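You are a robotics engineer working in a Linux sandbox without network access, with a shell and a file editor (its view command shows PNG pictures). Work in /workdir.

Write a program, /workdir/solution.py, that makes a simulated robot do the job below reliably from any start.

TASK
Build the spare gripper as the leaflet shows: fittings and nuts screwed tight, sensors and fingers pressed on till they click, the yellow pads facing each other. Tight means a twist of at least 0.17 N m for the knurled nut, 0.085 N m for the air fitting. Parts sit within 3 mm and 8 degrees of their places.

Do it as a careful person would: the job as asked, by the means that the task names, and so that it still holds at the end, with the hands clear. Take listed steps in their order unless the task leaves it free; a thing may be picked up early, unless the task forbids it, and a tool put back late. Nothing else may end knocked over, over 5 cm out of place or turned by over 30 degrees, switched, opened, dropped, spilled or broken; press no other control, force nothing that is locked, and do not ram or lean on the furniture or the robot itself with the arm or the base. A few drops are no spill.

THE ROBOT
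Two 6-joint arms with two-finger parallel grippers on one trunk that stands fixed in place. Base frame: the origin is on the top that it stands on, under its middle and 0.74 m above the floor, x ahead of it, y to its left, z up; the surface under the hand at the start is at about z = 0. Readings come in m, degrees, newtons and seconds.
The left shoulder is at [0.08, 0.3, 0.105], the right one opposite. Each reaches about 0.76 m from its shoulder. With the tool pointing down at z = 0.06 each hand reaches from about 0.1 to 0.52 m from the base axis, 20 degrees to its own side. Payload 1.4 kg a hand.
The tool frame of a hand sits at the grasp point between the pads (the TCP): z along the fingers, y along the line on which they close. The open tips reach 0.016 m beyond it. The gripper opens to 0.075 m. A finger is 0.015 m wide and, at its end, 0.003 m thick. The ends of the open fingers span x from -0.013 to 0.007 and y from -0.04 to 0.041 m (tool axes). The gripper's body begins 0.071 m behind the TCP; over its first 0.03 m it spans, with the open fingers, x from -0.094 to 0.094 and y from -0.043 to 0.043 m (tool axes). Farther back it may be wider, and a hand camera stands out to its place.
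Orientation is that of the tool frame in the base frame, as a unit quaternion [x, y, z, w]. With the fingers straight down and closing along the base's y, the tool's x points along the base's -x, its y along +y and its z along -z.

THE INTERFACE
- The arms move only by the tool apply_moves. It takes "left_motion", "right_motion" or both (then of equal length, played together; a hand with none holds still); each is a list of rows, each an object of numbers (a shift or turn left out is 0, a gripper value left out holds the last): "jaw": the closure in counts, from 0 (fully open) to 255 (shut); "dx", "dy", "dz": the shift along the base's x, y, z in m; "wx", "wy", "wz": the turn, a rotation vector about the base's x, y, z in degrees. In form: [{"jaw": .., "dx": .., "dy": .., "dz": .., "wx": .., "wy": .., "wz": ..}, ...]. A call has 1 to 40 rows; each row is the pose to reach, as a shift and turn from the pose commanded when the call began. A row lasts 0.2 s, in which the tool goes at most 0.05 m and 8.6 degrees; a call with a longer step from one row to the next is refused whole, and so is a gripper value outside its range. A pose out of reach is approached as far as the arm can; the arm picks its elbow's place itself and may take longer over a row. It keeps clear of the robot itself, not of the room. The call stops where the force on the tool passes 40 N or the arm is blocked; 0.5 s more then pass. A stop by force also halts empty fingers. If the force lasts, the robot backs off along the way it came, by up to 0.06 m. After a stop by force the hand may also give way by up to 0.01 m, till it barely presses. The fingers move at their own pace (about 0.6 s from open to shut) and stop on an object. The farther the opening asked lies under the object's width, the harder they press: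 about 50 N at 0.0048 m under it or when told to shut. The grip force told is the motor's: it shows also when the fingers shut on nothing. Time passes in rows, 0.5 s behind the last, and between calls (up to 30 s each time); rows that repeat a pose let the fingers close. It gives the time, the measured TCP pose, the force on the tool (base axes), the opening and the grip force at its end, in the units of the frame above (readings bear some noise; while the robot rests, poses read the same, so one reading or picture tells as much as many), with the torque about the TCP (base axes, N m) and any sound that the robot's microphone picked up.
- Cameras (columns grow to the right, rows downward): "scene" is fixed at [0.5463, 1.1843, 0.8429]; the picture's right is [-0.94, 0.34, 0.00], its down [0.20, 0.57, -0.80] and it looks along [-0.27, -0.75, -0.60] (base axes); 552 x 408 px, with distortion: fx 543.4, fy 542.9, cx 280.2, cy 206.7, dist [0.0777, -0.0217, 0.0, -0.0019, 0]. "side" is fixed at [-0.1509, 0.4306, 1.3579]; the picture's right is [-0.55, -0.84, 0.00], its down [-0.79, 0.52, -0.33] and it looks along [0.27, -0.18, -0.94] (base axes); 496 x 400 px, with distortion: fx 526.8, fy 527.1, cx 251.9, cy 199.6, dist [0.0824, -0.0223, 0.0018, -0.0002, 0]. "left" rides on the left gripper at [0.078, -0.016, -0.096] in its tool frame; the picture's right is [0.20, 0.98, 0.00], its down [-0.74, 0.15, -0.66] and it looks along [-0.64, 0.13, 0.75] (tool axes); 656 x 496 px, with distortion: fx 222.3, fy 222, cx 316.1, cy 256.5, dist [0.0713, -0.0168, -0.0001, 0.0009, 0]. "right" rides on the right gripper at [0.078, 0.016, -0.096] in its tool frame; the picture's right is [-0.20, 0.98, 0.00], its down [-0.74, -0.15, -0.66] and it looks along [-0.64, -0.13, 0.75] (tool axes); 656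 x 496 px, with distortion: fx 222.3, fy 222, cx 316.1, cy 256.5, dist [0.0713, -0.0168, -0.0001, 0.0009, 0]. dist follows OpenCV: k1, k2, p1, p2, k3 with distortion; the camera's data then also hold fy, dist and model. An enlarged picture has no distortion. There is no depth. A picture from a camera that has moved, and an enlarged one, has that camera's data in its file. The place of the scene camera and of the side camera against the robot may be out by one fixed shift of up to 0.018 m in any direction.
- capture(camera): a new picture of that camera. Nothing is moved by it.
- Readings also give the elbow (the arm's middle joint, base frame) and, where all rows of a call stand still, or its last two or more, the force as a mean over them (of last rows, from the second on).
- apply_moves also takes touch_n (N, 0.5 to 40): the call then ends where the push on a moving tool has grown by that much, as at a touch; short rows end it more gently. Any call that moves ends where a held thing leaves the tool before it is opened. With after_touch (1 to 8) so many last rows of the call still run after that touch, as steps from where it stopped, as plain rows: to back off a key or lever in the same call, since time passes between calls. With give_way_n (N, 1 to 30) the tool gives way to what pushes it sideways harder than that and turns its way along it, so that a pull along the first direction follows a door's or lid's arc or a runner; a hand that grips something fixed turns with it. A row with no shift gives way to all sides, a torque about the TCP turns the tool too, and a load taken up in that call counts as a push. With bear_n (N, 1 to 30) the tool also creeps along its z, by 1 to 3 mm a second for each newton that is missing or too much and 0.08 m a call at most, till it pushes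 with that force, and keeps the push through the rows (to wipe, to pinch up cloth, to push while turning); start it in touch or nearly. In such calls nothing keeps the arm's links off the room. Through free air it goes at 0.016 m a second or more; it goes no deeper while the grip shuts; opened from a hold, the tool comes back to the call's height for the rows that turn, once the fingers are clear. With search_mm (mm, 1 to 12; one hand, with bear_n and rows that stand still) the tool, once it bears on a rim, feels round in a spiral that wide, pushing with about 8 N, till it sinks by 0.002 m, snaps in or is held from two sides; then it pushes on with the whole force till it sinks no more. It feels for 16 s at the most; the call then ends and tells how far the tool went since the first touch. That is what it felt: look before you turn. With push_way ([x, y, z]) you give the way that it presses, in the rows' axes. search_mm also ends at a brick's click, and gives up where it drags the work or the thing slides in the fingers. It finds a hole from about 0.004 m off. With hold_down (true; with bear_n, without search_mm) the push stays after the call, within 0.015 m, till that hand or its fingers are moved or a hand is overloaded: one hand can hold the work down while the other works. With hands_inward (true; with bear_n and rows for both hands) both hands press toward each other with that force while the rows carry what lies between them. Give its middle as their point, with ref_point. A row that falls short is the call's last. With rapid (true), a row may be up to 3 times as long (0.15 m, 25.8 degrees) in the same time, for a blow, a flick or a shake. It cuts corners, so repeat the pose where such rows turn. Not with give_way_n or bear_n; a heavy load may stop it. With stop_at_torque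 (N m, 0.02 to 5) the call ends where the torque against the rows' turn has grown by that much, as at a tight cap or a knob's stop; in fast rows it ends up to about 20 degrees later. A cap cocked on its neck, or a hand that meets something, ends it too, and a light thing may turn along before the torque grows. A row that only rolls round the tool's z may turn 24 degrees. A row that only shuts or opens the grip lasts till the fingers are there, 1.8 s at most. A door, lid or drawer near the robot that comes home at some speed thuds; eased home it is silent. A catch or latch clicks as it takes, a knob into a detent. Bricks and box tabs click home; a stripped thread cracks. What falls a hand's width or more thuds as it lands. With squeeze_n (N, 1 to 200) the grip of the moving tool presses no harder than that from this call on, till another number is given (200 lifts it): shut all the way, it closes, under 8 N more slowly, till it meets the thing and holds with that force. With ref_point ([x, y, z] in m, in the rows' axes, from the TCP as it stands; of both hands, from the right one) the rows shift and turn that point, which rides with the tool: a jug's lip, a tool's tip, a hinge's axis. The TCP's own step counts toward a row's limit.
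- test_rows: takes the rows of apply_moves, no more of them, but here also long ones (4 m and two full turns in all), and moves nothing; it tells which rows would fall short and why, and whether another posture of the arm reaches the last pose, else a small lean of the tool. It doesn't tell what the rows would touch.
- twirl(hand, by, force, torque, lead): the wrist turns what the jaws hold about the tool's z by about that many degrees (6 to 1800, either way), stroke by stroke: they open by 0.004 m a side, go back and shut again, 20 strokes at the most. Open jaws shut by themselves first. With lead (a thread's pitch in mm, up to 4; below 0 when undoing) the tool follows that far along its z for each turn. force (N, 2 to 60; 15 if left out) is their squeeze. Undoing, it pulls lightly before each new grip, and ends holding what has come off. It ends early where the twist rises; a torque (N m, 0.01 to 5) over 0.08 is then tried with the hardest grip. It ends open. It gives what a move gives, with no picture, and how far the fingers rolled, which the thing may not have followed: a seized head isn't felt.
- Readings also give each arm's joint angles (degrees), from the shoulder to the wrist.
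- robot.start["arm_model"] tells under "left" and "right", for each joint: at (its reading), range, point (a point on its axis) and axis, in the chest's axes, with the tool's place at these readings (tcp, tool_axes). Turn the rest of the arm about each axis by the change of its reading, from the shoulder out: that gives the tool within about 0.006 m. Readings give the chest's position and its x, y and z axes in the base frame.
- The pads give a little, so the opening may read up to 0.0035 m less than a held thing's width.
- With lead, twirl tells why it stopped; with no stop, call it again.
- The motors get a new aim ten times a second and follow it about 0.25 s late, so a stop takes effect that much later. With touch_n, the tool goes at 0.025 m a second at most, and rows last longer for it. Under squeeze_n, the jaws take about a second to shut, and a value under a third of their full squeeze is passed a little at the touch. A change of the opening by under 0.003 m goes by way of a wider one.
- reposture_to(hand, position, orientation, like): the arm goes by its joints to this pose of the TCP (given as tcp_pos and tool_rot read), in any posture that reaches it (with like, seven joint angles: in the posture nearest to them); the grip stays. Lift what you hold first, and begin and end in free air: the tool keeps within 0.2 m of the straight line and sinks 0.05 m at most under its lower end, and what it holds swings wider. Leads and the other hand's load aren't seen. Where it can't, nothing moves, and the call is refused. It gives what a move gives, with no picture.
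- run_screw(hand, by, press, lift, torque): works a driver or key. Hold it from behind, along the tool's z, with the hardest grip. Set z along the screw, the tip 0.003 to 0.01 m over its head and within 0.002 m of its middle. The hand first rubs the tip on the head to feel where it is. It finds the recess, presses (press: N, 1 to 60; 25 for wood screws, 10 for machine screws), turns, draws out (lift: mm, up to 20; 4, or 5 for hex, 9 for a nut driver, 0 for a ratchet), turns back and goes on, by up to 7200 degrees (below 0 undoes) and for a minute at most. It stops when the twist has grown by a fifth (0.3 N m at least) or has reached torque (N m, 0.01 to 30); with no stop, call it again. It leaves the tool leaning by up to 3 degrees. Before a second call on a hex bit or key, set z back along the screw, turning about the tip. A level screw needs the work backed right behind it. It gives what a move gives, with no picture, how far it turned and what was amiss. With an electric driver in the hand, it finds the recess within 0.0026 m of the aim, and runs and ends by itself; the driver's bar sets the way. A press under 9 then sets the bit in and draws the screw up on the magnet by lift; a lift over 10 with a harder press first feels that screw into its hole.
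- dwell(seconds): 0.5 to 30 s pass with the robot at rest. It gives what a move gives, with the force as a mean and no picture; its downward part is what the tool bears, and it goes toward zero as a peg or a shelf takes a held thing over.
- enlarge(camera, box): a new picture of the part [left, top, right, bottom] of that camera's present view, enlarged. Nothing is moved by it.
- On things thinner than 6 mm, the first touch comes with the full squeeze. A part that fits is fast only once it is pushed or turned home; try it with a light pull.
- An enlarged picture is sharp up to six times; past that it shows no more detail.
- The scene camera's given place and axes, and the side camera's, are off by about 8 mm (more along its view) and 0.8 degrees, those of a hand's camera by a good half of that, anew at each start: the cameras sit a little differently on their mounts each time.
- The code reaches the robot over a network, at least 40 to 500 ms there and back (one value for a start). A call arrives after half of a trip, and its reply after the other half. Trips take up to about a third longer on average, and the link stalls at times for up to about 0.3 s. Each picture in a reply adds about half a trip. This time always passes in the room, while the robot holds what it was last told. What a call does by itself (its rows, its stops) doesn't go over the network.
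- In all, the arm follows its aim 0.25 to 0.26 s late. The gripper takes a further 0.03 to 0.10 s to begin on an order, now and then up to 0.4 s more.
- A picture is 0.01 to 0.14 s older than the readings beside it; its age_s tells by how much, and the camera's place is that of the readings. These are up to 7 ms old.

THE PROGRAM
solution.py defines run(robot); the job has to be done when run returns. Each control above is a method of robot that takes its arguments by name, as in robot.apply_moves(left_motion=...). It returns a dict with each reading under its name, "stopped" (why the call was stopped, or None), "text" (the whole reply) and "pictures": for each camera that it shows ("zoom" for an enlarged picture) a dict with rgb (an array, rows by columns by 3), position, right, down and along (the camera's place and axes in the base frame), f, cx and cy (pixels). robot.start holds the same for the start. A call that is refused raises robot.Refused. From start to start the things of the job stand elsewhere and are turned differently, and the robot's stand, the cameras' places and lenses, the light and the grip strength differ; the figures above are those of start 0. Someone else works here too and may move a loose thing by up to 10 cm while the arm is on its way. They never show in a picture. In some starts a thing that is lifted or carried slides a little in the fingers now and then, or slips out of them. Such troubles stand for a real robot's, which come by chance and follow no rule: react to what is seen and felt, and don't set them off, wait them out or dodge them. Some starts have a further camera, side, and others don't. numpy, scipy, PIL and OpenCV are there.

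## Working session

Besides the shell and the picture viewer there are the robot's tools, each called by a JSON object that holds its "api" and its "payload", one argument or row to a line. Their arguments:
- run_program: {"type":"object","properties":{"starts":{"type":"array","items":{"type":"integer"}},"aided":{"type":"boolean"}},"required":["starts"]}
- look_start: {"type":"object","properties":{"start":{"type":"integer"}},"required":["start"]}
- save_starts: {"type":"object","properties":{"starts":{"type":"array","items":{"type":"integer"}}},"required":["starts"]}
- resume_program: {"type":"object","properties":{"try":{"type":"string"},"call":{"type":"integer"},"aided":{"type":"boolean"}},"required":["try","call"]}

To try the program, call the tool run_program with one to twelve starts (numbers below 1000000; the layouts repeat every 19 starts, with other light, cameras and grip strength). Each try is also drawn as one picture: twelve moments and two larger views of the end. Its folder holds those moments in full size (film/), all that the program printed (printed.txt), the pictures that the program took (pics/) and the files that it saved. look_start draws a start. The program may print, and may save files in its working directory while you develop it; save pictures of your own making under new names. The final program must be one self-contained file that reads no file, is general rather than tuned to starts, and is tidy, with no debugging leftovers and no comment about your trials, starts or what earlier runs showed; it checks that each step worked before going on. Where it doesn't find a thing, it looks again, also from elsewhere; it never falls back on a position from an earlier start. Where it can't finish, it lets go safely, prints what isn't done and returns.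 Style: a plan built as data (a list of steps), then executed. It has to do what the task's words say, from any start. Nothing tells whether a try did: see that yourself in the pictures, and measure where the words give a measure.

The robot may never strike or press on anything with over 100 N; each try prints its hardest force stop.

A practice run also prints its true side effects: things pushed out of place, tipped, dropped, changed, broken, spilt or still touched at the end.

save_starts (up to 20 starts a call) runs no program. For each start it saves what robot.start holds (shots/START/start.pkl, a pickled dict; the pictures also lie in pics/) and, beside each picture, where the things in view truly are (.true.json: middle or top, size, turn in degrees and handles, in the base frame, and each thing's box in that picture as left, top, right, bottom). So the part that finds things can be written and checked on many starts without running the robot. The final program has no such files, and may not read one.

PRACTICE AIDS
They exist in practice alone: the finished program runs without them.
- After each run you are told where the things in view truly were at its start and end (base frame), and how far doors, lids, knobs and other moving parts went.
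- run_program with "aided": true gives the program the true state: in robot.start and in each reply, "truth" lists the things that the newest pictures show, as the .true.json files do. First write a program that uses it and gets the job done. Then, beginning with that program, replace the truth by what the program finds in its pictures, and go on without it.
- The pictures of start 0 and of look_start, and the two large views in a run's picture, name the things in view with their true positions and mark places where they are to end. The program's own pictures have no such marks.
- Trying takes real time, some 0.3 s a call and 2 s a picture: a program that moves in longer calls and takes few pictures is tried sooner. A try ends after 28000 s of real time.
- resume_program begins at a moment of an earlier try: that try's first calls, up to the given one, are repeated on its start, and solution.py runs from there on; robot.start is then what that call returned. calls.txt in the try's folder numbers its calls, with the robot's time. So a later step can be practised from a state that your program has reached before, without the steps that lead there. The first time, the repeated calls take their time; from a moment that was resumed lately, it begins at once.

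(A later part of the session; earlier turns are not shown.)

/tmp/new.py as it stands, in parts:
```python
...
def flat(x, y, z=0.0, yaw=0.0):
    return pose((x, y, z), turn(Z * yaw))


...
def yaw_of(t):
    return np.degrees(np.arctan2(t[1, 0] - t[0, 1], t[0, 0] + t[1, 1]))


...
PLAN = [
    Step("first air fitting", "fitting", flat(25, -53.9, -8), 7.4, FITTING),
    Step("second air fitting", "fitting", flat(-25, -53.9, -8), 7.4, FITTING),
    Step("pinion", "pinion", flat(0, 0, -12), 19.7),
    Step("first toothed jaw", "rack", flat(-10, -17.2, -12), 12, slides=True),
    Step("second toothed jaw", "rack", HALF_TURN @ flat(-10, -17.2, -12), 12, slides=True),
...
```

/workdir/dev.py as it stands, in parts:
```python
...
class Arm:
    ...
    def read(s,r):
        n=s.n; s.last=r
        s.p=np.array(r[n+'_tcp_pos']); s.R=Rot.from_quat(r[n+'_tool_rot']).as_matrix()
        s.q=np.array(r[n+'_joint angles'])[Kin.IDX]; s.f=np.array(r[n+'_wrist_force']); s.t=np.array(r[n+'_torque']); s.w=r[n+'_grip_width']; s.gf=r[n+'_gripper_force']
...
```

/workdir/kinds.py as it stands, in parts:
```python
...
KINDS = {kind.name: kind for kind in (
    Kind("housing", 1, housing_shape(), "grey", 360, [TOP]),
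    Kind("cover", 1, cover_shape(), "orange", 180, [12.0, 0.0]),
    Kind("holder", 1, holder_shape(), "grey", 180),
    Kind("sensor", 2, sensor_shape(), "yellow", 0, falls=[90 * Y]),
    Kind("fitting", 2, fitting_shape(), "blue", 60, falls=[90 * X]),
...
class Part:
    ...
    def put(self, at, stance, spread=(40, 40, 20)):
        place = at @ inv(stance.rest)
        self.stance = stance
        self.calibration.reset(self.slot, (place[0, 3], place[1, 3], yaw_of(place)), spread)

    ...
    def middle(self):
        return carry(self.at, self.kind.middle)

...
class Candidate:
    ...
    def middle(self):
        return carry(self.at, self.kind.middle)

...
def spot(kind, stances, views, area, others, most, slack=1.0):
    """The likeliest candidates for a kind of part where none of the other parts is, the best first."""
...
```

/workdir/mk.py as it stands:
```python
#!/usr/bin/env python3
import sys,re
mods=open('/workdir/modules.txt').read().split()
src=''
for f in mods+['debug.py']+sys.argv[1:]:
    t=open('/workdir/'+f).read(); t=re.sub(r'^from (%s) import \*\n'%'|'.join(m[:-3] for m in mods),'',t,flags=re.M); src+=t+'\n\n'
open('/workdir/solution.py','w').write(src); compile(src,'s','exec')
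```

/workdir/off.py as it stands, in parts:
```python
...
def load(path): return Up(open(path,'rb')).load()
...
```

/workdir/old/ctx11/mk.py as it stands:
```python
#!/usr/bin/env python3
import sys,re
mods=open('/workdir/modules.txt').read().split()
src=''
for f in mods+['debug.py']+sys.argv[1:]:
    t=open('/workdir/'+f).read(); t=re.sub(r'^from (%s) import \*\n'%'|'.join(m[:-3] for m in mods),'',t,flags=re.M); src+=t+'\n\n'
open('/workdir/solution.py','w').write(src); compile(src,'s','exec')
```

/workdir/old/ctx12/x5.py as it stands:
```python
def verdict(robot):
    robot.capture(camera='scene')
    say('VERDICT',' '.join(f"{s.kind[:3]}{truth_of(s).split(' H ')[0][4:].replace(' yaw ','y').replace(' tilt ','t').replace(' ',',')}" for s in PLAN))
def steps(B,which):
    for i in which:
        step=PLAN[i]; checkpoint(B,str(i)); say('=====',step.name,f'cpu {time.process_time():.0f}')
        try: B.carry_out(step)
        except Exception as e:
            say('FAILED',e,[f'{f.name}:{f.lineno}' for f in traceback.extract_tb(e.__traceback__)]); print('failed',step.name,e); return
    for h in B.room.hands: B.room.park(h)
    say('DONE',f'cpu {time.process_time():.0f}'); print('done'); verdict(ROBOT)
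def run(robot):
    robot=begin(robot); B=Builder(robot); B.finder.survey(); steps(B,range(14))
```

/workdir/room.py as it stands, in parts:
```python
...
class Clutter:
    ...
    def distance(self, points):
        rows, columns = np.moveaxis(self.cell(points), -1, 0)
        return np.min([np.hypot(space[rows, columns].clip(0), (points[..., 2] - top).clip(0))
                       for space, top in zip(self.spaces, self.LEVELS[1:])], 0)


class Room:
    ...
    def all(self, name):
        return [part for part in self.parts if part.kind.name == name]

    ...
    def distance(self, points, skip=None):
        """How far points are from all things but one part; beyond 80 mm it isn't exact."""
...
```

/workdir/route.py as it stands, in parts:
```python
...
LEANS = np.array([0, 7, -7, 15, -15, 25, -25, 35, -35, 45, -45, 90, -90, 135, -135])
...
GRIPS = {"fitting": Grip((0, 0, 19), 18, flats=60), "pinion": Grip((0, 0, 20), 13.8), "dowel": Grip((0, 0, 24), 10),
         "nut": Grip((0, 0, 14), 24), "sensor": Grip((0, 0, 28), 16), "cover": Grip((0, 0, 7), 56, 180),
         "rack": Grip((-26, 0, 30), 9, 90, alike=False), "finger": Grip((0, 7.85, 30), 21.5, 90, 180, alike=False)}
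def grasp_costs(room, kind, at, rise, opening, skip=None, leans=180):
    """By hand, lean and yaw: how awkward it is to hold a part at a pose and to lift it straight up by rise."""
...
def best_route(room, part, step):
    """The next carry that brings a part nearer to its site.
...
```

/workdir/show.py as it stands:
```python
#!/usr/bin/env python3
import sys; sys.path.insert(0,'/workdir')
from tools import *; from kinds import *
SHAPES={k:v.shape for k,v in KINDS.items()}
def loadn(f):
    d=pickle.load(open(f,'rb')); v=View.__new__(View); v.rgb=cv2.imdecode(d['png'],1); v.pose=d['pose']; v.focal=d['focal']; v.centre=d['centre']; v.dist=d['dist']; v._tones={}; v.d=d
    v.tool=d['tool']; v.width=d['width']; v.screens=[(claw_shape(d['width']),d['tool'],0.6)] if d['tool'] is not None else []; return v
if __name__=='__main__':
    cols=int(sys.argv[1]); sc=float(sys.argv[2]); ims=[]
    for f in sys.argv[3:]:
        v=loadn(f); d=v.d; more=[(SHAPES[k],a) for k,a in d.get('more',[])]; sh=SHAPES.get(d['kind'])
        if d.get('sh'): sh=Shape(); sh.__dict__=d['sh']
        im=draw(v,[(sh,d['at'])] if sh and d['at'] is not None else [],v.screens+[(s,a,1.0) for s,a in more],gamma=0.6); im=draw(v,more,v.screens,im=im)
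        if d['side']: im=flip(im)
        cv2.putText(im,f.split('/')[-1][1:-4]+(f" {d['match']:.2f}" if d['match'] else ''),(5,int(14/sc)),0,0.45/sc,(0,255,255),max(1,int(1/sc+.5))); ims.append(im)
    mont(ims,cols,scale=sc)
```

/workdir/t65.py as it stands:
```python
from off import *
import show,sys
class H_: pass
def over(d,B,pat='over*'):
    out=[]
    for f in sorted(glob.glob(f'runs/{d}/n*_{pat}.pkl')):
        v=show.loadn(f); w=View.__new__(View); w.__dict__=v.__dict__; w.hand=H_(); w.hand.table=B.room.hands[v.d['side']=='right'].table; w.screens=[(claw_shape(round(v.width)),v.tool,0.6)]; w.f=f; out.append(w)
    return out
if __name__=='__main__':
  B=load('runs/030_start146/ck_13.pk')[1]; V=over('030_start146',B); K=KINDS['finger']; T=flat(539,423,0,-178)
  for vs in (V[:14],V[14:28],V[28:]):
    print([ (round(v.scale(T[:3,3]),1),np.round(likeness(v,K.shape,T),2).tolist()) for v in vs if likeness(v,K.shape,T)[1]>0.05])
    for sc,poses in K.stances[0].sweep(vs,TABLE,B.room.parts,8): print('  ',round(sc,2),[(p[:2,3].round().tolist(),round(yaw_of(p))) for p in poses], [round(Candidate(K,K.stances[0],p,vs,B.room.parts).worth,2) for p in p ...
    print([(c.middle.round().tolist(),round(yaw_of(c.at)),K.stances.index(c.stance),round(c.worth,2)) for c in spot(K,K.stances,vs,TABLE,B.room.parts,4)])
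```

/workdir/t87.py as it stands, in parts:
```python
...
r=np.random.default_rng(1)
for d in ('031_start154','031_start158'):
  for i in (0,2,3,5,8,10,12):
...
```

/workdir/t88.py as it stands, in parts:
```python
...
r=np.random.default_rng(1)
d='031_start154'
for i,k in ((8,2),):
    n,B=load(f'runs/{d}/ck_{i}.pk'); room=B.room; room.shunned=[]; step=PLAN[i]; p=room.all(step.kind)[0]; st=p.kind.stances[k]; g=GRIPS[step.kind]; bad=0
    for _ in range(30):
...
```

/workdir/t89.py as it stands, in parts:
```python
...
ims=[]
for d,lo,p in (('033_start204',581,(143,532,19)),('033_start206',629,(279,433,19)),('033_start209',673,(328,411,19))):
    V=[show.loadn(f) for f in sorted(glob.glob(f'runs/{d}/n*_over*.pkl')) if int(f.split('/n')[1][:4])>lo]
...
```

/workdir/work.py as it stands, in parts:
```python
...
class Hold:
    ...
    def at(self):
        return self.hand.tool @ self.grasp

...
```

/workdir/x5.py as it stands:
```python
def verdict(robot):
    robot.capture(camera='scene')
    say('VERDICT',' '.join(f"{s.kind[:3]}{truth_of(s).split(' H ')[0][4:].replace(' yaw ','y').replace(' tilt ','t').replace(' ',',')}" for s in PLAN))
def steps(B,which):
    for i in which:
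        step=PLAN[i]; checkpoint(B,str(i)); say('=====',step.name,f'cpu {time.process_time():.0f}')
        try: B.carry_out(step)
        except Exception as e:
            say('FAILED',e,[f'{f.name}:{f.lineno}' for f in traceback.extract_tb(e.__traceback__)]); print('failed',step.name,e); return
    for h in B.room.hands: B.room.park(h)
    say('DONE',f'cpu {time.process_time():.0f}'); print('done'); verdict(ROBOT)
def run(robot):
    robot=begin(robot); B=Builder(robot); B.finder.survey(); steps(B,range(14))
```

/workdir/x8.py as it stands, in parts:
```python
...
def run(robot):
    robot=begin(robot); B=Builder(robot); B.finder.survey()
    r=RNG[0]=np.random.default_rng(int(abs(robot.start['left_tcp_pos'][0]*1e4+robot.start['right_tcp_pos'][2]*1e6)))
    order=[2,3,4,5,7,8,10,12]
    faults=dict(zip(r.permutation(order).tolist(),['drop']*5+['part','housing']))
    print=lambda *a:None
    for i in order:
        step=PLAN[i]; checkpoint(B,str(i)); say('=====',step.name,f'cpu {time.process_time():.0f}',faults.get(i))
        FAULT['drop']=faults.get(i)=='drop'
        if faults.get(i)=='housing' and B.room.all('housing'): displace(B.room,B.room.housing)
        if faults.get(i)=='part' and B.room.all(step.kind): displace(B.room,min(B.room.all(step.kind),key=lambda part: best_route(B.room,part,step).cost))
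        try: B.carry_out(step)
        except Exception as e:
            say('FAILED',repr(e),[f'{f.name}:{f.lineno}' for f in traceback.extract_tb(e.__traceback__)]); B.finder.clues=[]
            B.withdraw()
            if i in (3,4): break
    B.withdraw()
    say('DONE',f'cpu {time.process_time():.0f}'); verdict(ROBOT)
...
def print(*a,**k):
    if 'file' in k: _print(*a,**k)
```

```bash
cd /workdir; export OMP_NUM_THREADS=1; cat lg.sh; grep -a -n "" runs/033_start206/log.txt | sed -n '/INJECT drop rack/,/first dowel/p' | grep -v travel | cut -c1-200 | head -60; cat > t90.py <<'E'
from off import *
r=np.random.default_rng(1)
for d in ('031_start154','031_start158'):
  for i in (12,):
    n,B=load(f'runs/{d}/ck_{i}.pk'); room=B.room; room.shunned=[]; step=PLAN[i]; p=room.all(step.kind)[0]; g=GRIPS['finger']
    print([(q.kind.name,q.middle[:2].round().tolist()) for q in room.parts])
    for k,st in enumerate(p.kind.stances[1:],1):
        for _ in range(25):
            while True:
                xy=r.uniform((120,-400),(450,400))
                if room.distance(np.array([[*xy,10.]]),p)[0]>p.kind.reach+15: break
            p.put(flat(*xy,0,r.uniform(0,360))@st.rest,st)
            here=grasp_costs(room,p.kind,p.at,10,g.opening,p)
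            if np.isinf(here.min()): print(k,xy.round(),'axis',round(np.degrees(np.arctan2(p.at[1,2],p.at[0,2]))),'none here')
            elif np.isinf(best_route(room,p,step).cost): print(k,xy.round(),'axis',round(np.degrees(np.arctan2(p.at[1,2],p.at[0,2]))),'no chain',[(a,LEANS[b],c) for a,b,c in np.argwhere(here<999)])
E
python3 t90.py
```

```text
#!/bin/bash
# lg.sh RUN_startN [pattern]
grep -E "${2:-=====|try|IN |TRUE|stroke|press|FAILED|Trouble|Lost|Dropped|Error|route}" runs/$1/log.txt | sed -E 's/ +/ /g; s/\[ /[/g; s/ \]/]/g' | cut -c1-${3:-210}
101:[169 270s] INJECT drop rack 4 13 [457.96 303.16  45.57]
102:[172 272s] INJECT now [([332.0, 68.0, 30.0], -91.0, 0), ([317.0, 77.0, 44.0], -90.0, 0), ([434.0, 298.0, 7.0], 77.0, 90)]
110:[184 299s] found rack 2 [436.32 300.81   7.2 ] 77 0.73 true [-2.3 -2.8] yaw 77.0 tilt 90
112:[186 308s] see rack [-2.19  0.67  2.23 -0.27 -0.65  0.31] 0.68 0.78
114:[188 313s] see rack [-3.13  0.    1.84 -0.44 -0.65 -1.32] 0.54 0.69
115:[188 313s] route left 114.4 lean 45 [250. 285.   0.]
116:[188 313s] eased [ 0.  0. -3.  0. -0.  0.]
117:[191 318s] see rack [-13.47  -1.94   0.     0.     0.     0.  ] 0.0 0.0
118:[191 318s] TROUBLE the rack isn't where it was in ['mount', 'fetch', 'pick', 'see']
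126:[205 358s] inspect rack 0 (450, 300) -> 2 [434.5  300.28   8.84] proof 0.69 true [-0.5 -2.3] yaw 77.0 tilt 90
127:[205 358s] found rack 2 [435.01 300.     7.2 ] 77 0.69 true [-1. -2.] yaw 77.0 tilt 90
129:[207 369s] see rack [-2.98  1.88  0.82 -0.41 -0.48 -0.53] 0.54 0.69
130:[207 369s] route left 136.5 lean 45 [250. 285.   0.]
131:[207 369s] eased [ 0.  0. -3.  0. -0.  0.]
132:[210 374s] see rack [-15.01  -0.94   0.     0.     0.     0.  ] 0.0 0.0
133:[210 374s] TROUBLE the rack isn't where it was in ['mount', 'fetch', 'pick', 'see']
139:[222 404s] inspect rack 0 (447, 297) -> 2 [434.37 300.16   8.  ] proof 0.68 true [-0.4 -2.2] yaw 77.0 tilt 90
140:[222 404s] found rack 2 [434.58 299.73   7.2 ] 77 0.68 true [-0.6 -1.7] yaw 77.0 tilt 90
142:[224 413s] see rack [-0.41  1.03  1.03 -0.32 -0.55  0.  ] 0.68 0.78
143:[224 413s] route left 140.7 lean 90 [223.  -60.    7.2]
144:[224 413s] eased [ 0.  0. -3.  0.  0.  0.]
145:[227 418s] see rack [-0.81  0.16  1.15 -0.54 -0.83 -0.29] 0.65 0.65
146:[227 418s] at grasp [ 0.31  0.73 -0.38  0.02 -0.11 -0.24] true [-0.7 -3. ] yaw 77.0 tilt 90
147:[228 420s] gripped p [419.44 277.31  17.3 ] lag [-0.5  0.2  0. ] f [ 1.1 -0.7  2.5] tq [0.05 0.01 0.  ] w 13.2 g 55 
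148:[231 422s] held 0.6 news [-0.26  0.21 -0.75  0.11 -1.35 -0.63] surprise 2.4 taken [-0.32  0.15 -0.46  0.08 -0.6  -0.49]
150:[233 427s] held 0.53 news [-0.39  0.37 -0.47  0.01 -1.21 -0.88] surprise 2.1 taken [-0.23  0.19 -0.41  0.09 -0.35 -0.66]
151:[237 432s] set down [ 1.16 -2.83 -1.81 -0.45 -0.17 -0.04]
154:[244 447s] see rack [-4.28  0.89 -1.    0.12 -0.36  0.05] 0.66 0.74
155:[244 447s] route right 50.0 lean 45 [ 235. -270.    0.]
156:[244 447s] eased [ 0.  0.  0.  0.  0. -0.]
157:[248 453s] see rack [ 0.02 -0.5  -0.23  0.18 -0.27 -0.17] 0.69 0.67
158:[248 453s] at grasp [ 0.52 -0.62 -1.61 -0.15  0.19 -0.27] true [ 3.  -2.1] yaw 90.0 tilt 90
159:[249 455s] gripped p [182.15 -87.26  16.8 ] lag [-0.6  0.1  0.6] f [-0.2 -0.4  1.6] tq [-0.03  0.04  0.  ] w 8.0 g 55 
160:[252 457s] held 0.68 news [-0.37  0.46  0.87 -2.32 -0.93 -1.71] surprise 3.4 taken [ 0.61 -0.12 -0.28 -0.81 -0.52 -0.58]
162:[254 465s] held 0.69 news [ 0.4   0.23  0.03 -0.29 -0.43 -0.14] surprise 0.6 taken [ 0.67  0.06 -0.3   0.   -0.31  0.1 ]
163:[257 469s] set down [-1.49  2.08  1.37  0.55  0.8  -0.05]
165:[263 476s] see rack [ 0.8   1.06 -0.57 -0.26 -0.01  0.15] 0.49 0.65
166:[263 476s] route right -1.4 lean 0 None
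167:[263 476s] eased [0. 0. 0. 0. 0. 0.]
168:[267 480s] see rack [-0.05 -0.79 -1.22  0.16  0.75 -0.21] 0.39 0.55
169:[268 482s] at grasp [ 0.12 -0.63 -0.99 -0.33 -0.17 -0.08] true [1.4 0.2] yaw 45.0 tilt 0
170:[269 483s] gripped p [ 214.69 -285.2    39.99] lag [-0.2  0.1 -0.1] f [0.9 0.2 0.3] tq [-0.03  0.05  0.02] w 8.3 g 55 
171:[272 485s] held 0.37 news [ 0.17 -0.04 -0.88  1.15 -0.09  0.89] surprise 1.6 taken [-0.21  0.07 -0.21  0.49  0.06  0.5 ]
173:[274 491s] housing [-0.2   0.02  1.64  0.41  0.03 -0.39] 0.72
174:[274 491s] held 0.48 news [-2.53 -0.56  2.33 -0.7  -0.76 -0.94] surprise 9.5 taken [-1.53 -0.45  0.66 -0.33 -0.71 -0.6 ]
175:[279 495s] housing [-0.6  -0.64 -0.03 -0.1   0.12  0.03] 0.72
176:[279 495s] held 0.52 news [ 0.46  0.02 -1.46  1.18  0.44  0.76] surprise 2.7 taken [-0.16  0.12 -0.39  0.4   0.51  0.27]
177:[286 504s] try 0 settled [-0.18  0.41  0.08] landed [-0.69  1.31  6.75] end [-1.17  1.11 -1.3   0.54  0.45 -0.02] f [1.9 3.  2. ] 
178:[289 507s] housing [-0.6   0.79  0.23  0.13 -0.28  0.13] 0.72
179:[289 507s] centre [0.1  0.24 0.4 ] 0.61 TRUE [-0.4  0.5  0. ] yaw 1 tilt 0 H [0.332, 0.068] -91.0
180:[292 510s] housing [ 0.61 -0.2  -0.15  0.07 -0.05 -0.11] 0.7
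181:[292 510s] CHECK rack [0.02 0.09 0.12] 0.62 TRUE [-0.4  0.5  0. ] yaw 1 tilt 0 H [0.332, 0.068] -91.0
182:[292 510s] CHECKPOINT 5
183:[292 510s] ===== first dowel pin cpu 131 housing
[('holder', [402.0, -306.0]), ('cover rest', [407.0, 228.0]), ('housing', [278.0, 3.0]), ('finger', [307.0, 295.0]), ('finger', [241.0, 156.0])]
1 [147. 284.] axis -50 none here
1 [ 122. -190.] axis 152 none here
2 [189. 324.] axis -174 none here
2 [ 203. -340.] axis 167 none here
2 [ 164. -363.] axis -117 none here
3 [ 127. -335.] axis 168 none here
3 [151. 371.] axis 1 none here
3 [147. 341.] axis -46 none here
3 [ 159. -309.] axis -102 none here
3 [131. 246.] axis 13 none here
3 [ 128. -348.] axis 77 none here
3 [ 137. -231.] axis 140 none here
3 [ 135. -345.] axis 119 none here
3 [213. 260.] axis -1 none here
[('cover rest', [461.0, 66.0]), ('housing', [356.0, -192.0]), ('finger', [172.0, -200.0]), ('holder', [400.0, -489.0]), ('finger', [57.0, -73.0])]
1 [ 185. -317.] axis 142 none here
1 [175. 332.] axis 57 none here
1 [ 121. -270.] axis -101 none here
1 [ 127. -268.] axis 112 none here
2 [134. 261.] axis 157 none here
2 [ 195. -325.] axis 147 none here
2 [ 191. -260.] axis -154 none here
2 [ 145. -345.] axis -148 none here
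2 [132. 216.] axis 162 none here
3 [197. 280.] axis -14 none here
3 [195. 217.] axis -16 none here
3 [135. 295.] axis -150 none here
3 [145. 297.] axis 43 none here
3 [ 146. -289.] axis 0 none here
3 [135. 257.] axis 175 none here
```

```bash
cd /workdir; export OMP_NUM_THREADS=1; ./show.py 3 0.6 runs/033_start206/n018[68]_see.pkl runs/033_start206/n0191_see.pkl runs/033_start206/n0207_see.pkl runs/033_start206/n0210_see.pkl runs/033_start206/n0227_see.pkl; cat hand.py; cat vis.py
```

```text
from kinds import *
from arm import *

OPEN = 75.0
WIDE = (108, 0, 548, 333)  # the part of a hand camera's picture that overlooks the table
CAMERA = {side: pose((78, -16 * k, -96.2), squared(np.array(
    [[0.203 * k, -0.7386, -0.6428], [0.9792, 0.1536 * k, 0.1324 * k], [0.001 * k, -0.6563, 0.7545]])))
    for side, k in (("left", 1), ("right", -1))}


class Trouble(Exception):
    """A step that didn't work."""


class Hopeless(Trouble):
    """Trouble against which no further try helps."""


class Blocked(Trouble):
    """An arm can't go the way that was chosen."""


class Lost(Trouble):
    """A part isn't where it was."""

    def __init__(self, part):
        super().__init__(f"the {part.kind.name} isn't where it was")
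        self.part, self.place = part, part.middle


class Dropped(Trouble):
    """A part has left the fingers."""

    def __init__(self, part, place):
        super().__init__(f"the {part.kind.name} has left the fingers")
        self.part, self.place = part, place


class Hand:
    """One arm with its gripper and camera. Poses are true ones (mm) unless they are called read."""

    def __init__(self, robot, side, calibration):
        self.robot, self.side, self.calibration = robot, side, calibration
        self.sign = 1 if side == "left" else -1
        self.share = np.arange(Calibration.ARM) + (0 if side == "left" else Calibration.ARM)
        self.heard, self.hold = "", None
        self.take(robot.start)
        self.chain = Chain(robot.start["arm_model"][side], np.array(robot.start["chest position"]), self.read)
        self.home = self.chain.slopes(upright(self.chain.foot + (339, 0, 112), 0))[:3, 3:]
        self.lens, self.seat = View(robot.start["pictures"][side]), CAMERA[side]
        self.aim, self.table = self.read, None
        self.parking = upright((225, 320 * self.sign, 165), 5 * self.sign, 5)

    def take(self, reply):
        value = lambda name: np.array(reply[f"{self.side}_{name}"], float)
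        self.read = pose(value("tcp_pos") * 1000, Rotation.from_quat(value("tool_rot")).as_matrix())
        self.force, self.torque = value("wrist_force"), value("torque")
        self.width, self.squeeze = float(value("grip_width")) * 1000, float(value("gripper_force"))
        self.stopped, self.short = reply["stopped"], "out of reach" in reply["text"]
        self.reply = reply  # debug
        self.listen(reply)

    def listen(self, reply):
        self.heard += "".join(line for line in reply["text"].splitlines() if line.startswith("heard"))

    @property
    def load(self):
        """Points of the held part, as balls in the tool's frame."""
        return self.hold.balls if self.hold else np.zeros((0, 4))

    def stand(self, errors):
        foot = pose(self.chain.foot)
        return nudge(foot, errors[6:12] - np.r_[self.home @ errors[3:6], 0, 0, 0]) @ inv(foot)

    def corrector(self, read):
        """A function that gives the true tool pose for a state of the calibration."""
        slopes = self.chain.slopes(read)

        def true_tool(state):
            errors = state[self.share]
            return self.stand(errors) @ nudge(read, slopes @ errors[:6]) @ pose(Z * errors[18])
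        return true_tool

    def margin(self, tools):
        errors = self.calibration.state[self.share]
        return self.chain.margin(inv(self.stand(errors)) @ tools @ pose(-Z * errors[18]), errors[:6])

    def lifted(self, tool, by):
        """The pose so much higher, leaning outwards as far as the arm needs to get there."""
        across = self.chain.posture(tool)[2][1]
        tools = np.array([nudge(tool, np.r_[Z * by, -lean * across]) for lean in range(0, 46, 3)])
        return tools[np.argmax(np.minimum(self.margin(tools), 2))]

    def true(self, read):
        return self.corrector(read)(self.calibration.state)

    def reading(self, goal):
        """The read pose at which the tool truly is at goal."""
        read = goal
        for _ in range(3):
            read = nudge(read, gap(goal, self.true(read)))
        return read

    @property
    def tool(self):
        return self.true(self.read)

    def mount(self, state=None):
        return nudge(self.seat, (self.calibration.state if state is None else state)[self.share][12:18])

    def play(self, reads, opening=None, **options):
        """Goes through read poses, in rows and calls no longer than the robot takes."""
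        path, longest = [self.aim], np.array([48, 8.3]) * (3 if options.get("rapid") else 1)
        for read in reads:
            start, step = path[-1], gap(read, path[-1])
            count = int((np.linalg.norm(step.reshape(2, 3), axis=1) / longest).max()) + 1
            path += [nudge(start, step * (i + 1) / count) for i in range(count)]
        jaw = {} if opening is None else {"jaw": int(round(255 * (1 - np.clip(opening / OPEN, 0, 1))))}
        for first in range(1, len(path), 40):
            steps = [gap(read, path[first - 1]) / (1000, 1000, 1000, 1, 1, 1) for read in path[first:first + 40]]
            rows = [dict(zip(("dx", "dy", "dz", "wx", "wy", "wz"), map(float, step)), **jaw) for step in steps]
            try:
                self.take(self.robot.apply_moves(**{f"{self.side}_motion": rows}, **options))
            except self.robot.Refused as refusal:
                raise Blocked(f"a move was refused: {refusal}") from refusal
            self.aim = self.read if self.stopped or self.short or "bear_n" in options else path[first + len(rows) - 1]
            if self.stopped or self.short: say("STOP", self.side, extra(self.reply)[:200])
            if opening:
                self.hold = None
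            if self.hold and self.width < self.hold.grip.width - 6.5:
                part, self.hold = self.hold.part, None
                raise Dropped(part, self.tool[:3, 3])
            if self.stopped:
                return

    def shift(self, step, pace=25.0, rest=0, **options):
        """Moves the commanded pose by a step (mm, degrees) along a straight line."""
        step = np.r_[step, np.zeros(6 - len(step))]
        count = int(max(np.linalg.norm(step[:3]) / pace, np.linalg.norm(step[3:]) / 8) + 0.999) or 1
        self.play([nudge(self.aim, step * min(i + 1, count) / count) for i in range(count + rest)], **options)

    def line(self, goal, **options):
        self.shift(gap(self.reading(goal), self.aim), **options)

    def allow(self, share):
        """Takes a share of the tool's present lag behind its command as lasting, so that later moves make up for it."""
        self.aim = nudge(self.aim, share * gap(self.read, self.aim))

    def settle(self, goal, within=0.6, tries=5, point=np.zeros(3), tilt=0.5):
        """Corrects the command till a point of the tool has got to where goal puts it, in spite of the friction."""
        worst, stuck = np.inf, 0
        for left in range(tries, -1, -1):
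            error = gap(goal @ pose(point), self.tool @ pose(point))
            before, worst = worst, np.abs(error * (1, 1, 0.6, 0.6, 0.6, 0.6)).max()
            stuck += worst > max(6, before - 1)
            if stuck > 2 or worst > 6 and not left:
                say("stuck", error, left, self.force)
                raise Blocked(f"the {self.side} hand doesn't get to its place")
            if not left or np.linalg.norm(error * (1, 1, 0.4, tilt, tilt, tilt)) < within:
                break
            self.shift(0.8 * gap(goal, self.tool) * min(8 / worst, 1))
        self.allow(0.5)
        return error

    def dipped(self, tool, depth):
        """A pose lowered by the shoulder alone."""
        way = self.chain.slopes(tool)[:, 1]
        return nudge(tool, way * depth / -way[2])

    def dip(self, depth, pace=3.0, **options):
        """Lowers the tool by the shoulder alone: the other joints stick, so it keeps to its line."""
        count = int(abs(depth) / pace + 0.999)
        self.play([self.dipped(self.aim, depth * min(i + 1, count) / count) for i in range(count + 1)], **options)

    def swing(self, stations, **options):
        """Goes through read poses along the arm's natural way."""
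        self.allow(0.2)
        reads = [self.aim]
        for station in stations:
            reads += self.chain.sweep(reads[-1], station) + [station]
        self.play(reads[1:], **options)
        if self.stopped:
            raise Blocked(f"the {self.side} arm was stopped on its way: {self.stopped}")

    def grip(self, opening, **options):
        self.play([self.aim], opening=opening, **options)

    def look(self, point=None, size=None, box=WIDE):
        """An enlarged picture, of size mm around a point if one is given, with the camera's true pose."""
        if point is not None:
            self.lens.pose = self.tool @ self.mount()
            half = np.clip(size / 2 * self.lens.scale(np.asarray(point)), 41.5, 247) * np.array([1.31, 1])
            middle = np.clip(self.lens.project(point), half, self.lens.rgb.shape[1::-1] - half)
            box = np.r_[middle - half, middle + half]
        reply = self.robot.enlarge(camera=self.side, box=[int(v) for v in box])
        self.listen(reply)
        view = View(reply["pictures"]["zoom"])
        view.corrector = self.corrector(view.pose @ inv(self.seat))
        view.hand, view.width = self, self.width
        return self.place(view)

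    def place(self, view):
        """Gives a view the camera's pose as it is known now."""
        view.tool = view.corrector(self.calibration.state)
        view.pose = view.tool @ self.mount()
        view.screens = [(claw_shape(round(view.width)), view.tool, 0.6)]
        return view

    def find_camera(self):
        """Learns where the camera sits from the fingers that it sees."""
        for opening in (OPEN, 20.0):
            self.grip(opening)
            view = self.look(carry(self.tool, (0, 0, -8)), 45 + opening * 0.55)
            view.pose, claws = self.mount(), claw_shape(opening)
            starts = [pose(view.pose[:3, :3] @ (a, b, 0)) for a in range(-12, 13, 3) for b in range(-12, 13, 3)]
            blur = view.scale(np.zeros(3)) * 1.5
            starts.sort(key=lambda at: -Edges(view, claws, at, 2 * blur, blur=2.0).support(at, blur).mean())
            at, match, certainty = max((fit(view, claws, at, (8, 8, 8, 0.3, 0.3, 0.3), 3) for at in starts[:5]),
                                       key=lambda result: result[1])
            note("claws", view, claws, at, match)
            if match > 0.5:
                noise = np.linalg.inv(certainty) * 4 + np.diag([0.25, 0.25, 0.25, 0.3, 0.3, 0.3]) ** 2
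                self.calibration.update(lambda state: gap(view.pose @ inv(self.mount(state)), at), noise, self.share)
        self.grip(OPEN)
from geo import *


class View:
    """A picture with its camera: pose (camera to world), pinhole and distortion."""

    def __init__(self, picture):
        self.rgb = picture.get("rgb")
        axes = np.array([picture["right"], picture["down"], picture["along"]], float).T
        self.pose = pose(np.array(picture["position"]) * 1000, squared(axes))
        self.focal = np.array([picture["f"], picture.get("fy", picture["f"])])
        self.centre = np.array([picture["cx"], picture["cy"]])
        self.dist = np.array(picture.get("dist", np.zeros(5)), float)
        self._tones = {}

    def project(self, points):
        local = (np.asarray(points, float) - self.pose[:3, 3]) @ self.pose[:3, :3]
        xy = local[..., :2] / np.maximum(local[..., 2:], 1.0)
        r2 = np.minimum((xy ** 2).sum(-1, keepdims=True), 3.5)
        return xy * (1 + self.dist[0] * r2 + self.dist[1] * r2 ** 2) * self.focal + self.centre

    def ray(self, pixels):
        seen = xy = (np.asarray(pixels, float) - self.centre) / self.focal
        for _ in range(6):
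            r2 = np.minimum((xy ** 2).sum(-1, keepdims=True), 3.5)
            xy = seen / (1 + self.dist[0] * r2 + self.dist[1] * r2 ** 2)
        return np.concatenate([xy, np.ones_like(xy[..., :1])], -1) @ self.pose[:3, :3].T

    def hit(self, pixels, height=0.0):
        ray = self.ray(pixels)
        return self.pose[:3, 3] + ray * (height - self.pose[2, 3]) / np.minimum(ray[..., 2:], -1e-3)

    def inside(self, pixels, margin=3):
        rows, columns = self.rgb.shape[:2]
        return ((pixels >= margin) & (pixels < (columns - margin, rows - margin))).all(-1)

    def scale(self, point):
        """Pixels per mm at a point."""
        return self.focal[0] / ((point - self.pose[:3, 3]) @ self.pose[:3, 2])

    @cached_property
    def paints(self):
        return Paints(self, self.hand.table)

    def tones(self, blur=1.0):
        """Log colours in thousandths, so that contrast doesn't depend on the light."""
        if blur not in self._tones:
            smooth = cv2.GaussianBlur(self.rgb.astype(np.float32), (0, 0), blur)
            self._tones[blur] = (1000 * np.log(smooth + 0.3 * np.median(self.rgb[::4, ::4]) + 5)).astype(np.int16)
        return self._tones[blur]


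def sample(image, pixels, border=cv2.BORDER_REPLICATE):
    pixels = np.asarray(pixels, np.float32)
    return cv2.remap(image, pixels[..., 0], pixels[..., 1], cv2.INTER_LINEAR, borderMode=border)


class Shape:
    """A part as the camera sees it: edges, round walls and convex solids that hide what is behind."""

    def __init__(self, step=1.5):
        self.step = step
        self.points, self.tangents = np.zeros((0, 3)), np.zeros((0, 3))
        self.walls, self.solids, self.coat = [], [], "grey"

    def paint(self, coat):
        """Sets the paint of the solids that follow."""
        self.coat = coat
        return self

    def edge(self, points, tangents):
        self.points = np.r_[self.points, points]
        self.tangents = np.r_[self.tangents, np.broadcast_to(tangents, np.shape(points))]
        return self

    def line(self, a, b):
        a, b = np.array(a, float), np.array(b, float)
        count = max(2, int(np.linalg.norm(b - a) / self.step + 0.37))
        return self.edge(a + np.outer((np.arange(count) + 0.5) / count, b - a), unit(b - a))

    def loop(self, corners):
        for a, b in zip(corners, np.roll(corners, 1, 0)):
            self.line(a, b)
        return self

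    def ring(self, radius, z, x=0.0, y=0.0):
        phi = np.linspace(0, 2 * np.pi, max(32, int(2 * np.pi * radius / self.step + 0.37)), endpoint=False)
        c, s = np.cos(phi), np.sin(phi)
        return self.edge(np.c_[x + radius * c, y + radius * s, z + 0 * c], np.c_[-s, c, 0 * c])

    def solid(self, corners):
        hull = ConvexHull(corners)
        self.solids.append((np.array(corners, float), np.unique(hull.equations.round(6), axis=0), self.coat))
        return self

    def block(self, x0, x1, y0, y1, z0, z1, edges=""):
        """A box; edges tells which of its top, bottom and side edges show."""
        plan = [(x0, y0), (x1, y0), (x1, y1), (x0, y1)]
        top, bottom = ([(x, y, z) for x, y in plan] for z in (z1, z0))
        if "t" in edges:
            self.loop(top)
        if "b" in edges:
            self.loop(bottom)
        if "s" in edges:
            for a, b in zip(top, bottom):
                self.line(a, b)
        return self.solid(top + bottom)

    def barrel(self, radius, z0, z1, x=0.0, y=0.0, edges="s"):
        """An upright cylinder; edges as for a block."""
        if "t" in edges:
            self.ring(radius, z1, x, y)
        if "b" in edges:
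            self.ring(radius, z0, x, y)
        if "s" in edges:
            count = max(2, int((z1 - z0) / self.step + 0.37))
            self.walls += [(x, y, z0 + (z1 - z0) * (i + 0.5) / count, radius) for i in range(count)]
        phi = np.linspace(0, 2 * np.pi, 16, endpoint=False)
        return self.solid([(x + radius * np.cos(p), y + radius * np.sin(p), z) for p in phi for z in (z0, z1)])

    def outline(self, eye):
        """All edge points and tangents, with those of the round walls as seen from eye."""
        if not self.walls:
            return self.points, self.tangents
        walls = np.array(self.walls)
        away = eye[:2] - walls[:, :2]
        bearing = np.arctan2(away[:, 1], away[:, 0])
        spread = np.arccos(np.clip(walls[:, 3] / np.linalg.norm(away, axis=1), 0, 1))
        rims = [walls[:, :3] + walls[:, 3:] * np.c_[np.cos(phi), np.sin(phi), 0 * phi]
                for phi in (bearing - spread, bearing + spread)]
        return np.vstack([self.points] + rims), np.r_[self.tangents, np.tile(Z, (2 * len(walls), 1))]

    def join(self, other, at, edges=True, walls=True):
        """Adds another shape at a pose."""
        if edges:
            self.edge(carry(at, other.points), other.tangents @ at[:3, :3].T)
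        if walls:
            self.walls += [(*carry(at, wall[:3]), wall[3]) for wall in other.walls]
        self.solids += [(carry(at, corners), planes @ inv(at), coat) for corners, planes, coat in other.solids]
        return self

    def corners(self):
        return np.vstack([corners for corners, _, _ in self.solids])

    def distance(self, points, coats=None):
        """About how far each point is from the solids (of some paints); negative inside."""
        return np.min([(points @ planes[:, :3].T + planes[:, 3]).max(1)
                       for _, planes, paint in self.solids if not coats or paint in coats], 0)

    def hides(self, eye, points, grow=-0.25):
        """Which of the points lie behind or in a solid, each grown by so much."""
        hidden = np.zeros(len(points), bool)
        for _, planes, _ in self.solids:
            room = -(planes[:, :3] @ eye + planes[:, 3] - grow)
            rate = (points - eye) @ planes[:, :3].T
            reach = room / np.where(np.abs(rate) < 1e-9, 1e-9, rate)
            enter = np.where(rate < 0, reach, 0).max(1)
            leave = np.where(rate >= 0, reach, 1).min(1)
            hidden |= enter < np.minimum(leave, 1)
        return hidden


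class Edges:
    """The edges of a shape at a pose in one view, with the contrast found across each."""

    def __init__(self, view, shape, at, reach, screens=(), blur=1.0):
        eye = view.pose[:3, 3]
        local_eye = carry(inv(at), eye)
        points, tangents = shape.outline(local_eye)
        world = carry(at, points)
        pixels = view.project(world)
        along = view.project(carry(at, points + 0.1 * tangents)) - pixels
        length = np.linalg.norm(along, axis=1)
        keep = view.inside(pixels) & (length > 0.02 * view.scale(at[:3, 3]))
        keep[keep] = ~shape.hides(local_eye, points[keep])
        for other, where, grow in screens:
            back = inv(where)
            keep[keep] = ~other.hides(carry(back, eye), carry(back, world[keep]), grow)
        self.view, self.keep, self.points, self.pixels = view, keep, points[keep], pixels[keep]
        along = along[keep] / length[keep, None]
        self.normals = along[:, ::-1] * (1, -1)
        self.offsets = np.arange(-reach, reach + 0.01, 0.5 * blur)
        self.contrast = np.zeros((len(along), len(self.offsets)))
        if len(along):
            steps = np.arange(-2, len(self.offsets) + 2) * 0.5 * blur - reach
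            across = self.pixels[:, None] + steps[:, None] * self.normals[:, None]
            tones = sum(sample(view.tones(blur), across + k * blur * along[:, None]) for k in (-1.5, 0, 1.5)) / np.float32(3000)
            rise = np.sqrt(((tones[:, 3:] - tones[:, :-3]) ** 2).mean(-1))
            rise = (rise[:, 1:] + rise[:, :-1]) / 2
            self.peaks(rise)

    def peaks(self, rise):
        """Keeps the local maxima of the contrast, placed to a fraction of a step."""
        left, mid, right = rise[:, :-2], rise[:, 1:-1], rise[:, 2:]
        top = (mid > left) & (mid >= right)
        shift = 0.5 * (right - left) / np.maximum(2 * mid - left - right, 1e-6)
        self.spots = self.offsets[1:-1] + np.where(top, shift, 0) * (self.offsets[1] - self.offsets[0])
        self.contrast = np.where(top, mid ** 2 / (mid ** 2 + 0.05 ** 2), 0)

    def offset(self, at):
        return ((self.view.project(carry(at, self.points)) - self.pixels) * self.normals).sum(1)

    def pull(self, now, width):
        """Where the picture's edges draw each point, and how firmly."""
        weight = self.contrast * np.exp(-0.5 * ((self.spots - now[:, None]) / width) ** 2)
        total = weight.sum(1)
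        return (weight * self.spots).sum(1) / (total + 1e-9), total / (total + 0.3)

    def support(self, at, width=1.2):
        """For each point, how well a clear edge lies on it (0 to 1)."""
        return (self.contrast * np.exp(-0.5 * ((self.spots - self.offset(at)[:, None]) / width) ** 2)).max(1)


def fit(view, shape, start, spread, reach=4.0, screens=(), prior=None):
    """The pose near start whose edges match the picture, with its share of matched edges and its certainty.

    spread holds the expected error of the prior pose (mm and degrees, world axes); reach is the search width in mm.
    """
    prior = start if prior is None else prior
    stiffness = np.diag(1 / np.asarray(spread, float) ** 2)
    at, width = start, max(reach * view.scale(start[:3, 3]) / 2, 1.5)
    while True:
        edges = Edges(view, shape, at, 3 * width + 2, screens, blur=2.0 if width > 8 else 1.0)
        if len(edges.points) < 10:
            return at, 0.0, stiffness
        base = edges.offset(at)
        slopes = np.array([edges.offset(nudge(at, 0.01 * e)) - base for e in np.eye(6)]).T / 0.01
        step, start_gap = np.zeros(6), gap(at, prior)
        for narrow in np.geomspace(1, 0.5, 6):
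            now = slopes @ step
            goal, weight = edges.pull(now, max(width * narrow, 1.0))
            weight = weight / (max(width * narrow, 1.0) ** 2 + 1)
            certainty = slopes.T @ (slopes * weight[:, None]) + stiffness
            step += np.linalg.solve(certainty, slopes.T @ (weight * (goal - now)) - stiffness @ (start_gap + step))
        at = nudge(at, step)
        if width <= 1.5:
            return at, float(edges.support(at).mean()), certainty
        width = max(width / 2, 1.5)


def likely_places(view, shape, at, span, screens, most=2):
    """The level shifts of a pose, by up to span mm, under which the shape's edges line up best with the picture's."""
    edges, middle = Edges(view, shape, at, 2, screens), carry(at, shape.corners().mean(0))
    if len(edges.points) < 10:
        return [at]
    count = int(np.clip(span * view.scale(middle) / 1.5, 2, 12))
    step = span * view.scale(middle) / count
    corner = (edges.pixels.min(0) - (count + 2) * step).clip(0).astype(int)
    right, bottom = (edges.pixels.max(0) + (count + 2) * step).astype(int)
    dx, dy = (cv2.Sobel(view.tones()[corner[1]:bottom, corner[0]:right], cv2.CV_32F, k, 1 - k, scale=0.001)
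              for k in (1, 0))
    xx, xy, yy = (cv2.GaussianBlur(cv2.transform(p, np.ones((1, 3))), (0, 0), 0.5 * step) for p in (dx * dx, dx * dy, dy * dy))
    grain = cv2.merge([xx - yy, 2 * xy]) / (xx + yy + 0.03)[..., None]
    shifts = np.mgrid[-count:count + 1, -count:count + 1].reshape(2, -1).T * step
    pixels, (u, v) = edges.pixels[::len(edges.pixels) // 300 + 1], edges.normals[::len(edges.pixels) // 300 + 1].T
    scores = (sample(grain, pixels - corner + shifts[:, None], cv2.BORDER_CONSTANT) * np.c_[u * u - v * v, 2 * u * v]).sum((1, 2))
    places = []
    for _ in range(most):
        best = shifts[scores.argmax()]
        places.append(pose(view.hit(view.project(middle) + best, middle[2]) - middle) @ at)
        scores[np.linalg.norm(shifts - best, axis=1) < 2.5 * step] = -np.inf
    return places
```

View /workdir/v/a.png

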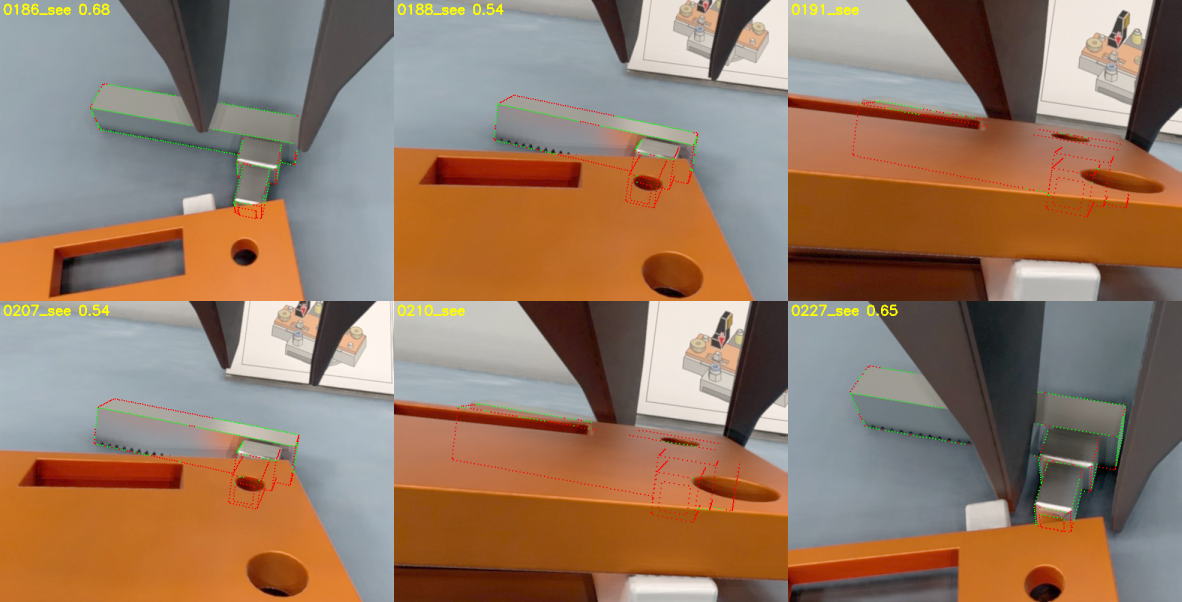

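```bash
cd /workdir; export OMP_NUM_THREADS=1; python3 - <<'E'
s=open('x8.py').read()
s=s.replace("order=[2,3,4,5,7,8,10,12]","order=[2,3,4,5,6,7,8,9,10,11,12,13,0,1] if r.random()<0 else list(range(14))")
s=s.replace("faults=dict(zip(r.permutation(order).tolist(),['drop']*5+['part','housing']))","faults={i:'drop' for i in (1,6,9,11,12,13)}")
s=s.replace("if i in (3,4): break","if i in (3,4,7): break")
open('x9.py','w').write(s)
E
./mk.py x5.py; cat > t91.py <<'E'
from t65 import *
for d,ck,lo,p in (('033_start204',12,581,(143,532,19)),('033_start206',12,629,(279,433,19)),('033_start209',12,673,(328,411,19))):
    B=load(f'runs/{d}/ck_{ck}.pk')[1]; V=[v for v in over(d,B) if int(v.f.split('/n')[1][:4])>lo][:4]; K=KINDS['finger']
    parts=[q for q in B.room.parts if q.kind is not K]
    print([(c.middle.round().tolist(),round(yaw_of(c.at)),K.stances.index(c.stance),round(c.worth,2)) for c in spot(K,K.stances,V,(p[0]-125,p[0]+125,p[1]-125,p[1]+125),parts,4)])
    for k in KINDS.values(): spot(k,k.stances,V[:2],(p[0]-60,p[0]+60,p[1]-60,p[1]+60),parts,2)
E
python3 t91.py; ./mk.py x9.py
```

```text
[([146.0, 536.0, 17.0], 60, 3, np.float64(0.78)), ([162.0, 538.0, 4.0], 149, 1, np.float64(0.4)), ([168.0, 524.0, 32.0], 61, 0, np.float64(0.39)), ([145.0, 530.0, 8.0], -21, 2, np.float64(0.27)), ([149.0, 541.0, 6.0], 154, 2, np.float64(0.25))]
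[([280.0, 436.0, 16.0], -30, 3, np.float64(0.67)), ([284.0, 427.0, 7.0], 60, 1, np.float64(0.44)), ([269.0, 437.0, 11.0], -115, 1, np.float64(0.4)), ([275.0, 432.0, 32.0], 149, 0, np.float64(0.38)), ([270.0, 419.0, 35.0], -30, 0, np.float64(0.37))]
[([331.0, 414.0, 14.0], 4, 3, np.float64(0.71)), ([338.0, 409.0, 7.0], 76, 1, np.float64(0.45)), ([331.0, 397.0, 34.0], -1, 0, np.float64(0.29)), ([324.0, 413.0, 10.0], -82, 2, np.float64(0.26)), ([344.0, 420.0, 8.0], 91, 2, np.float64(0.19)), ([321.0, 376.0, 34.0], 70, 0, np.float64(0.18))]
```

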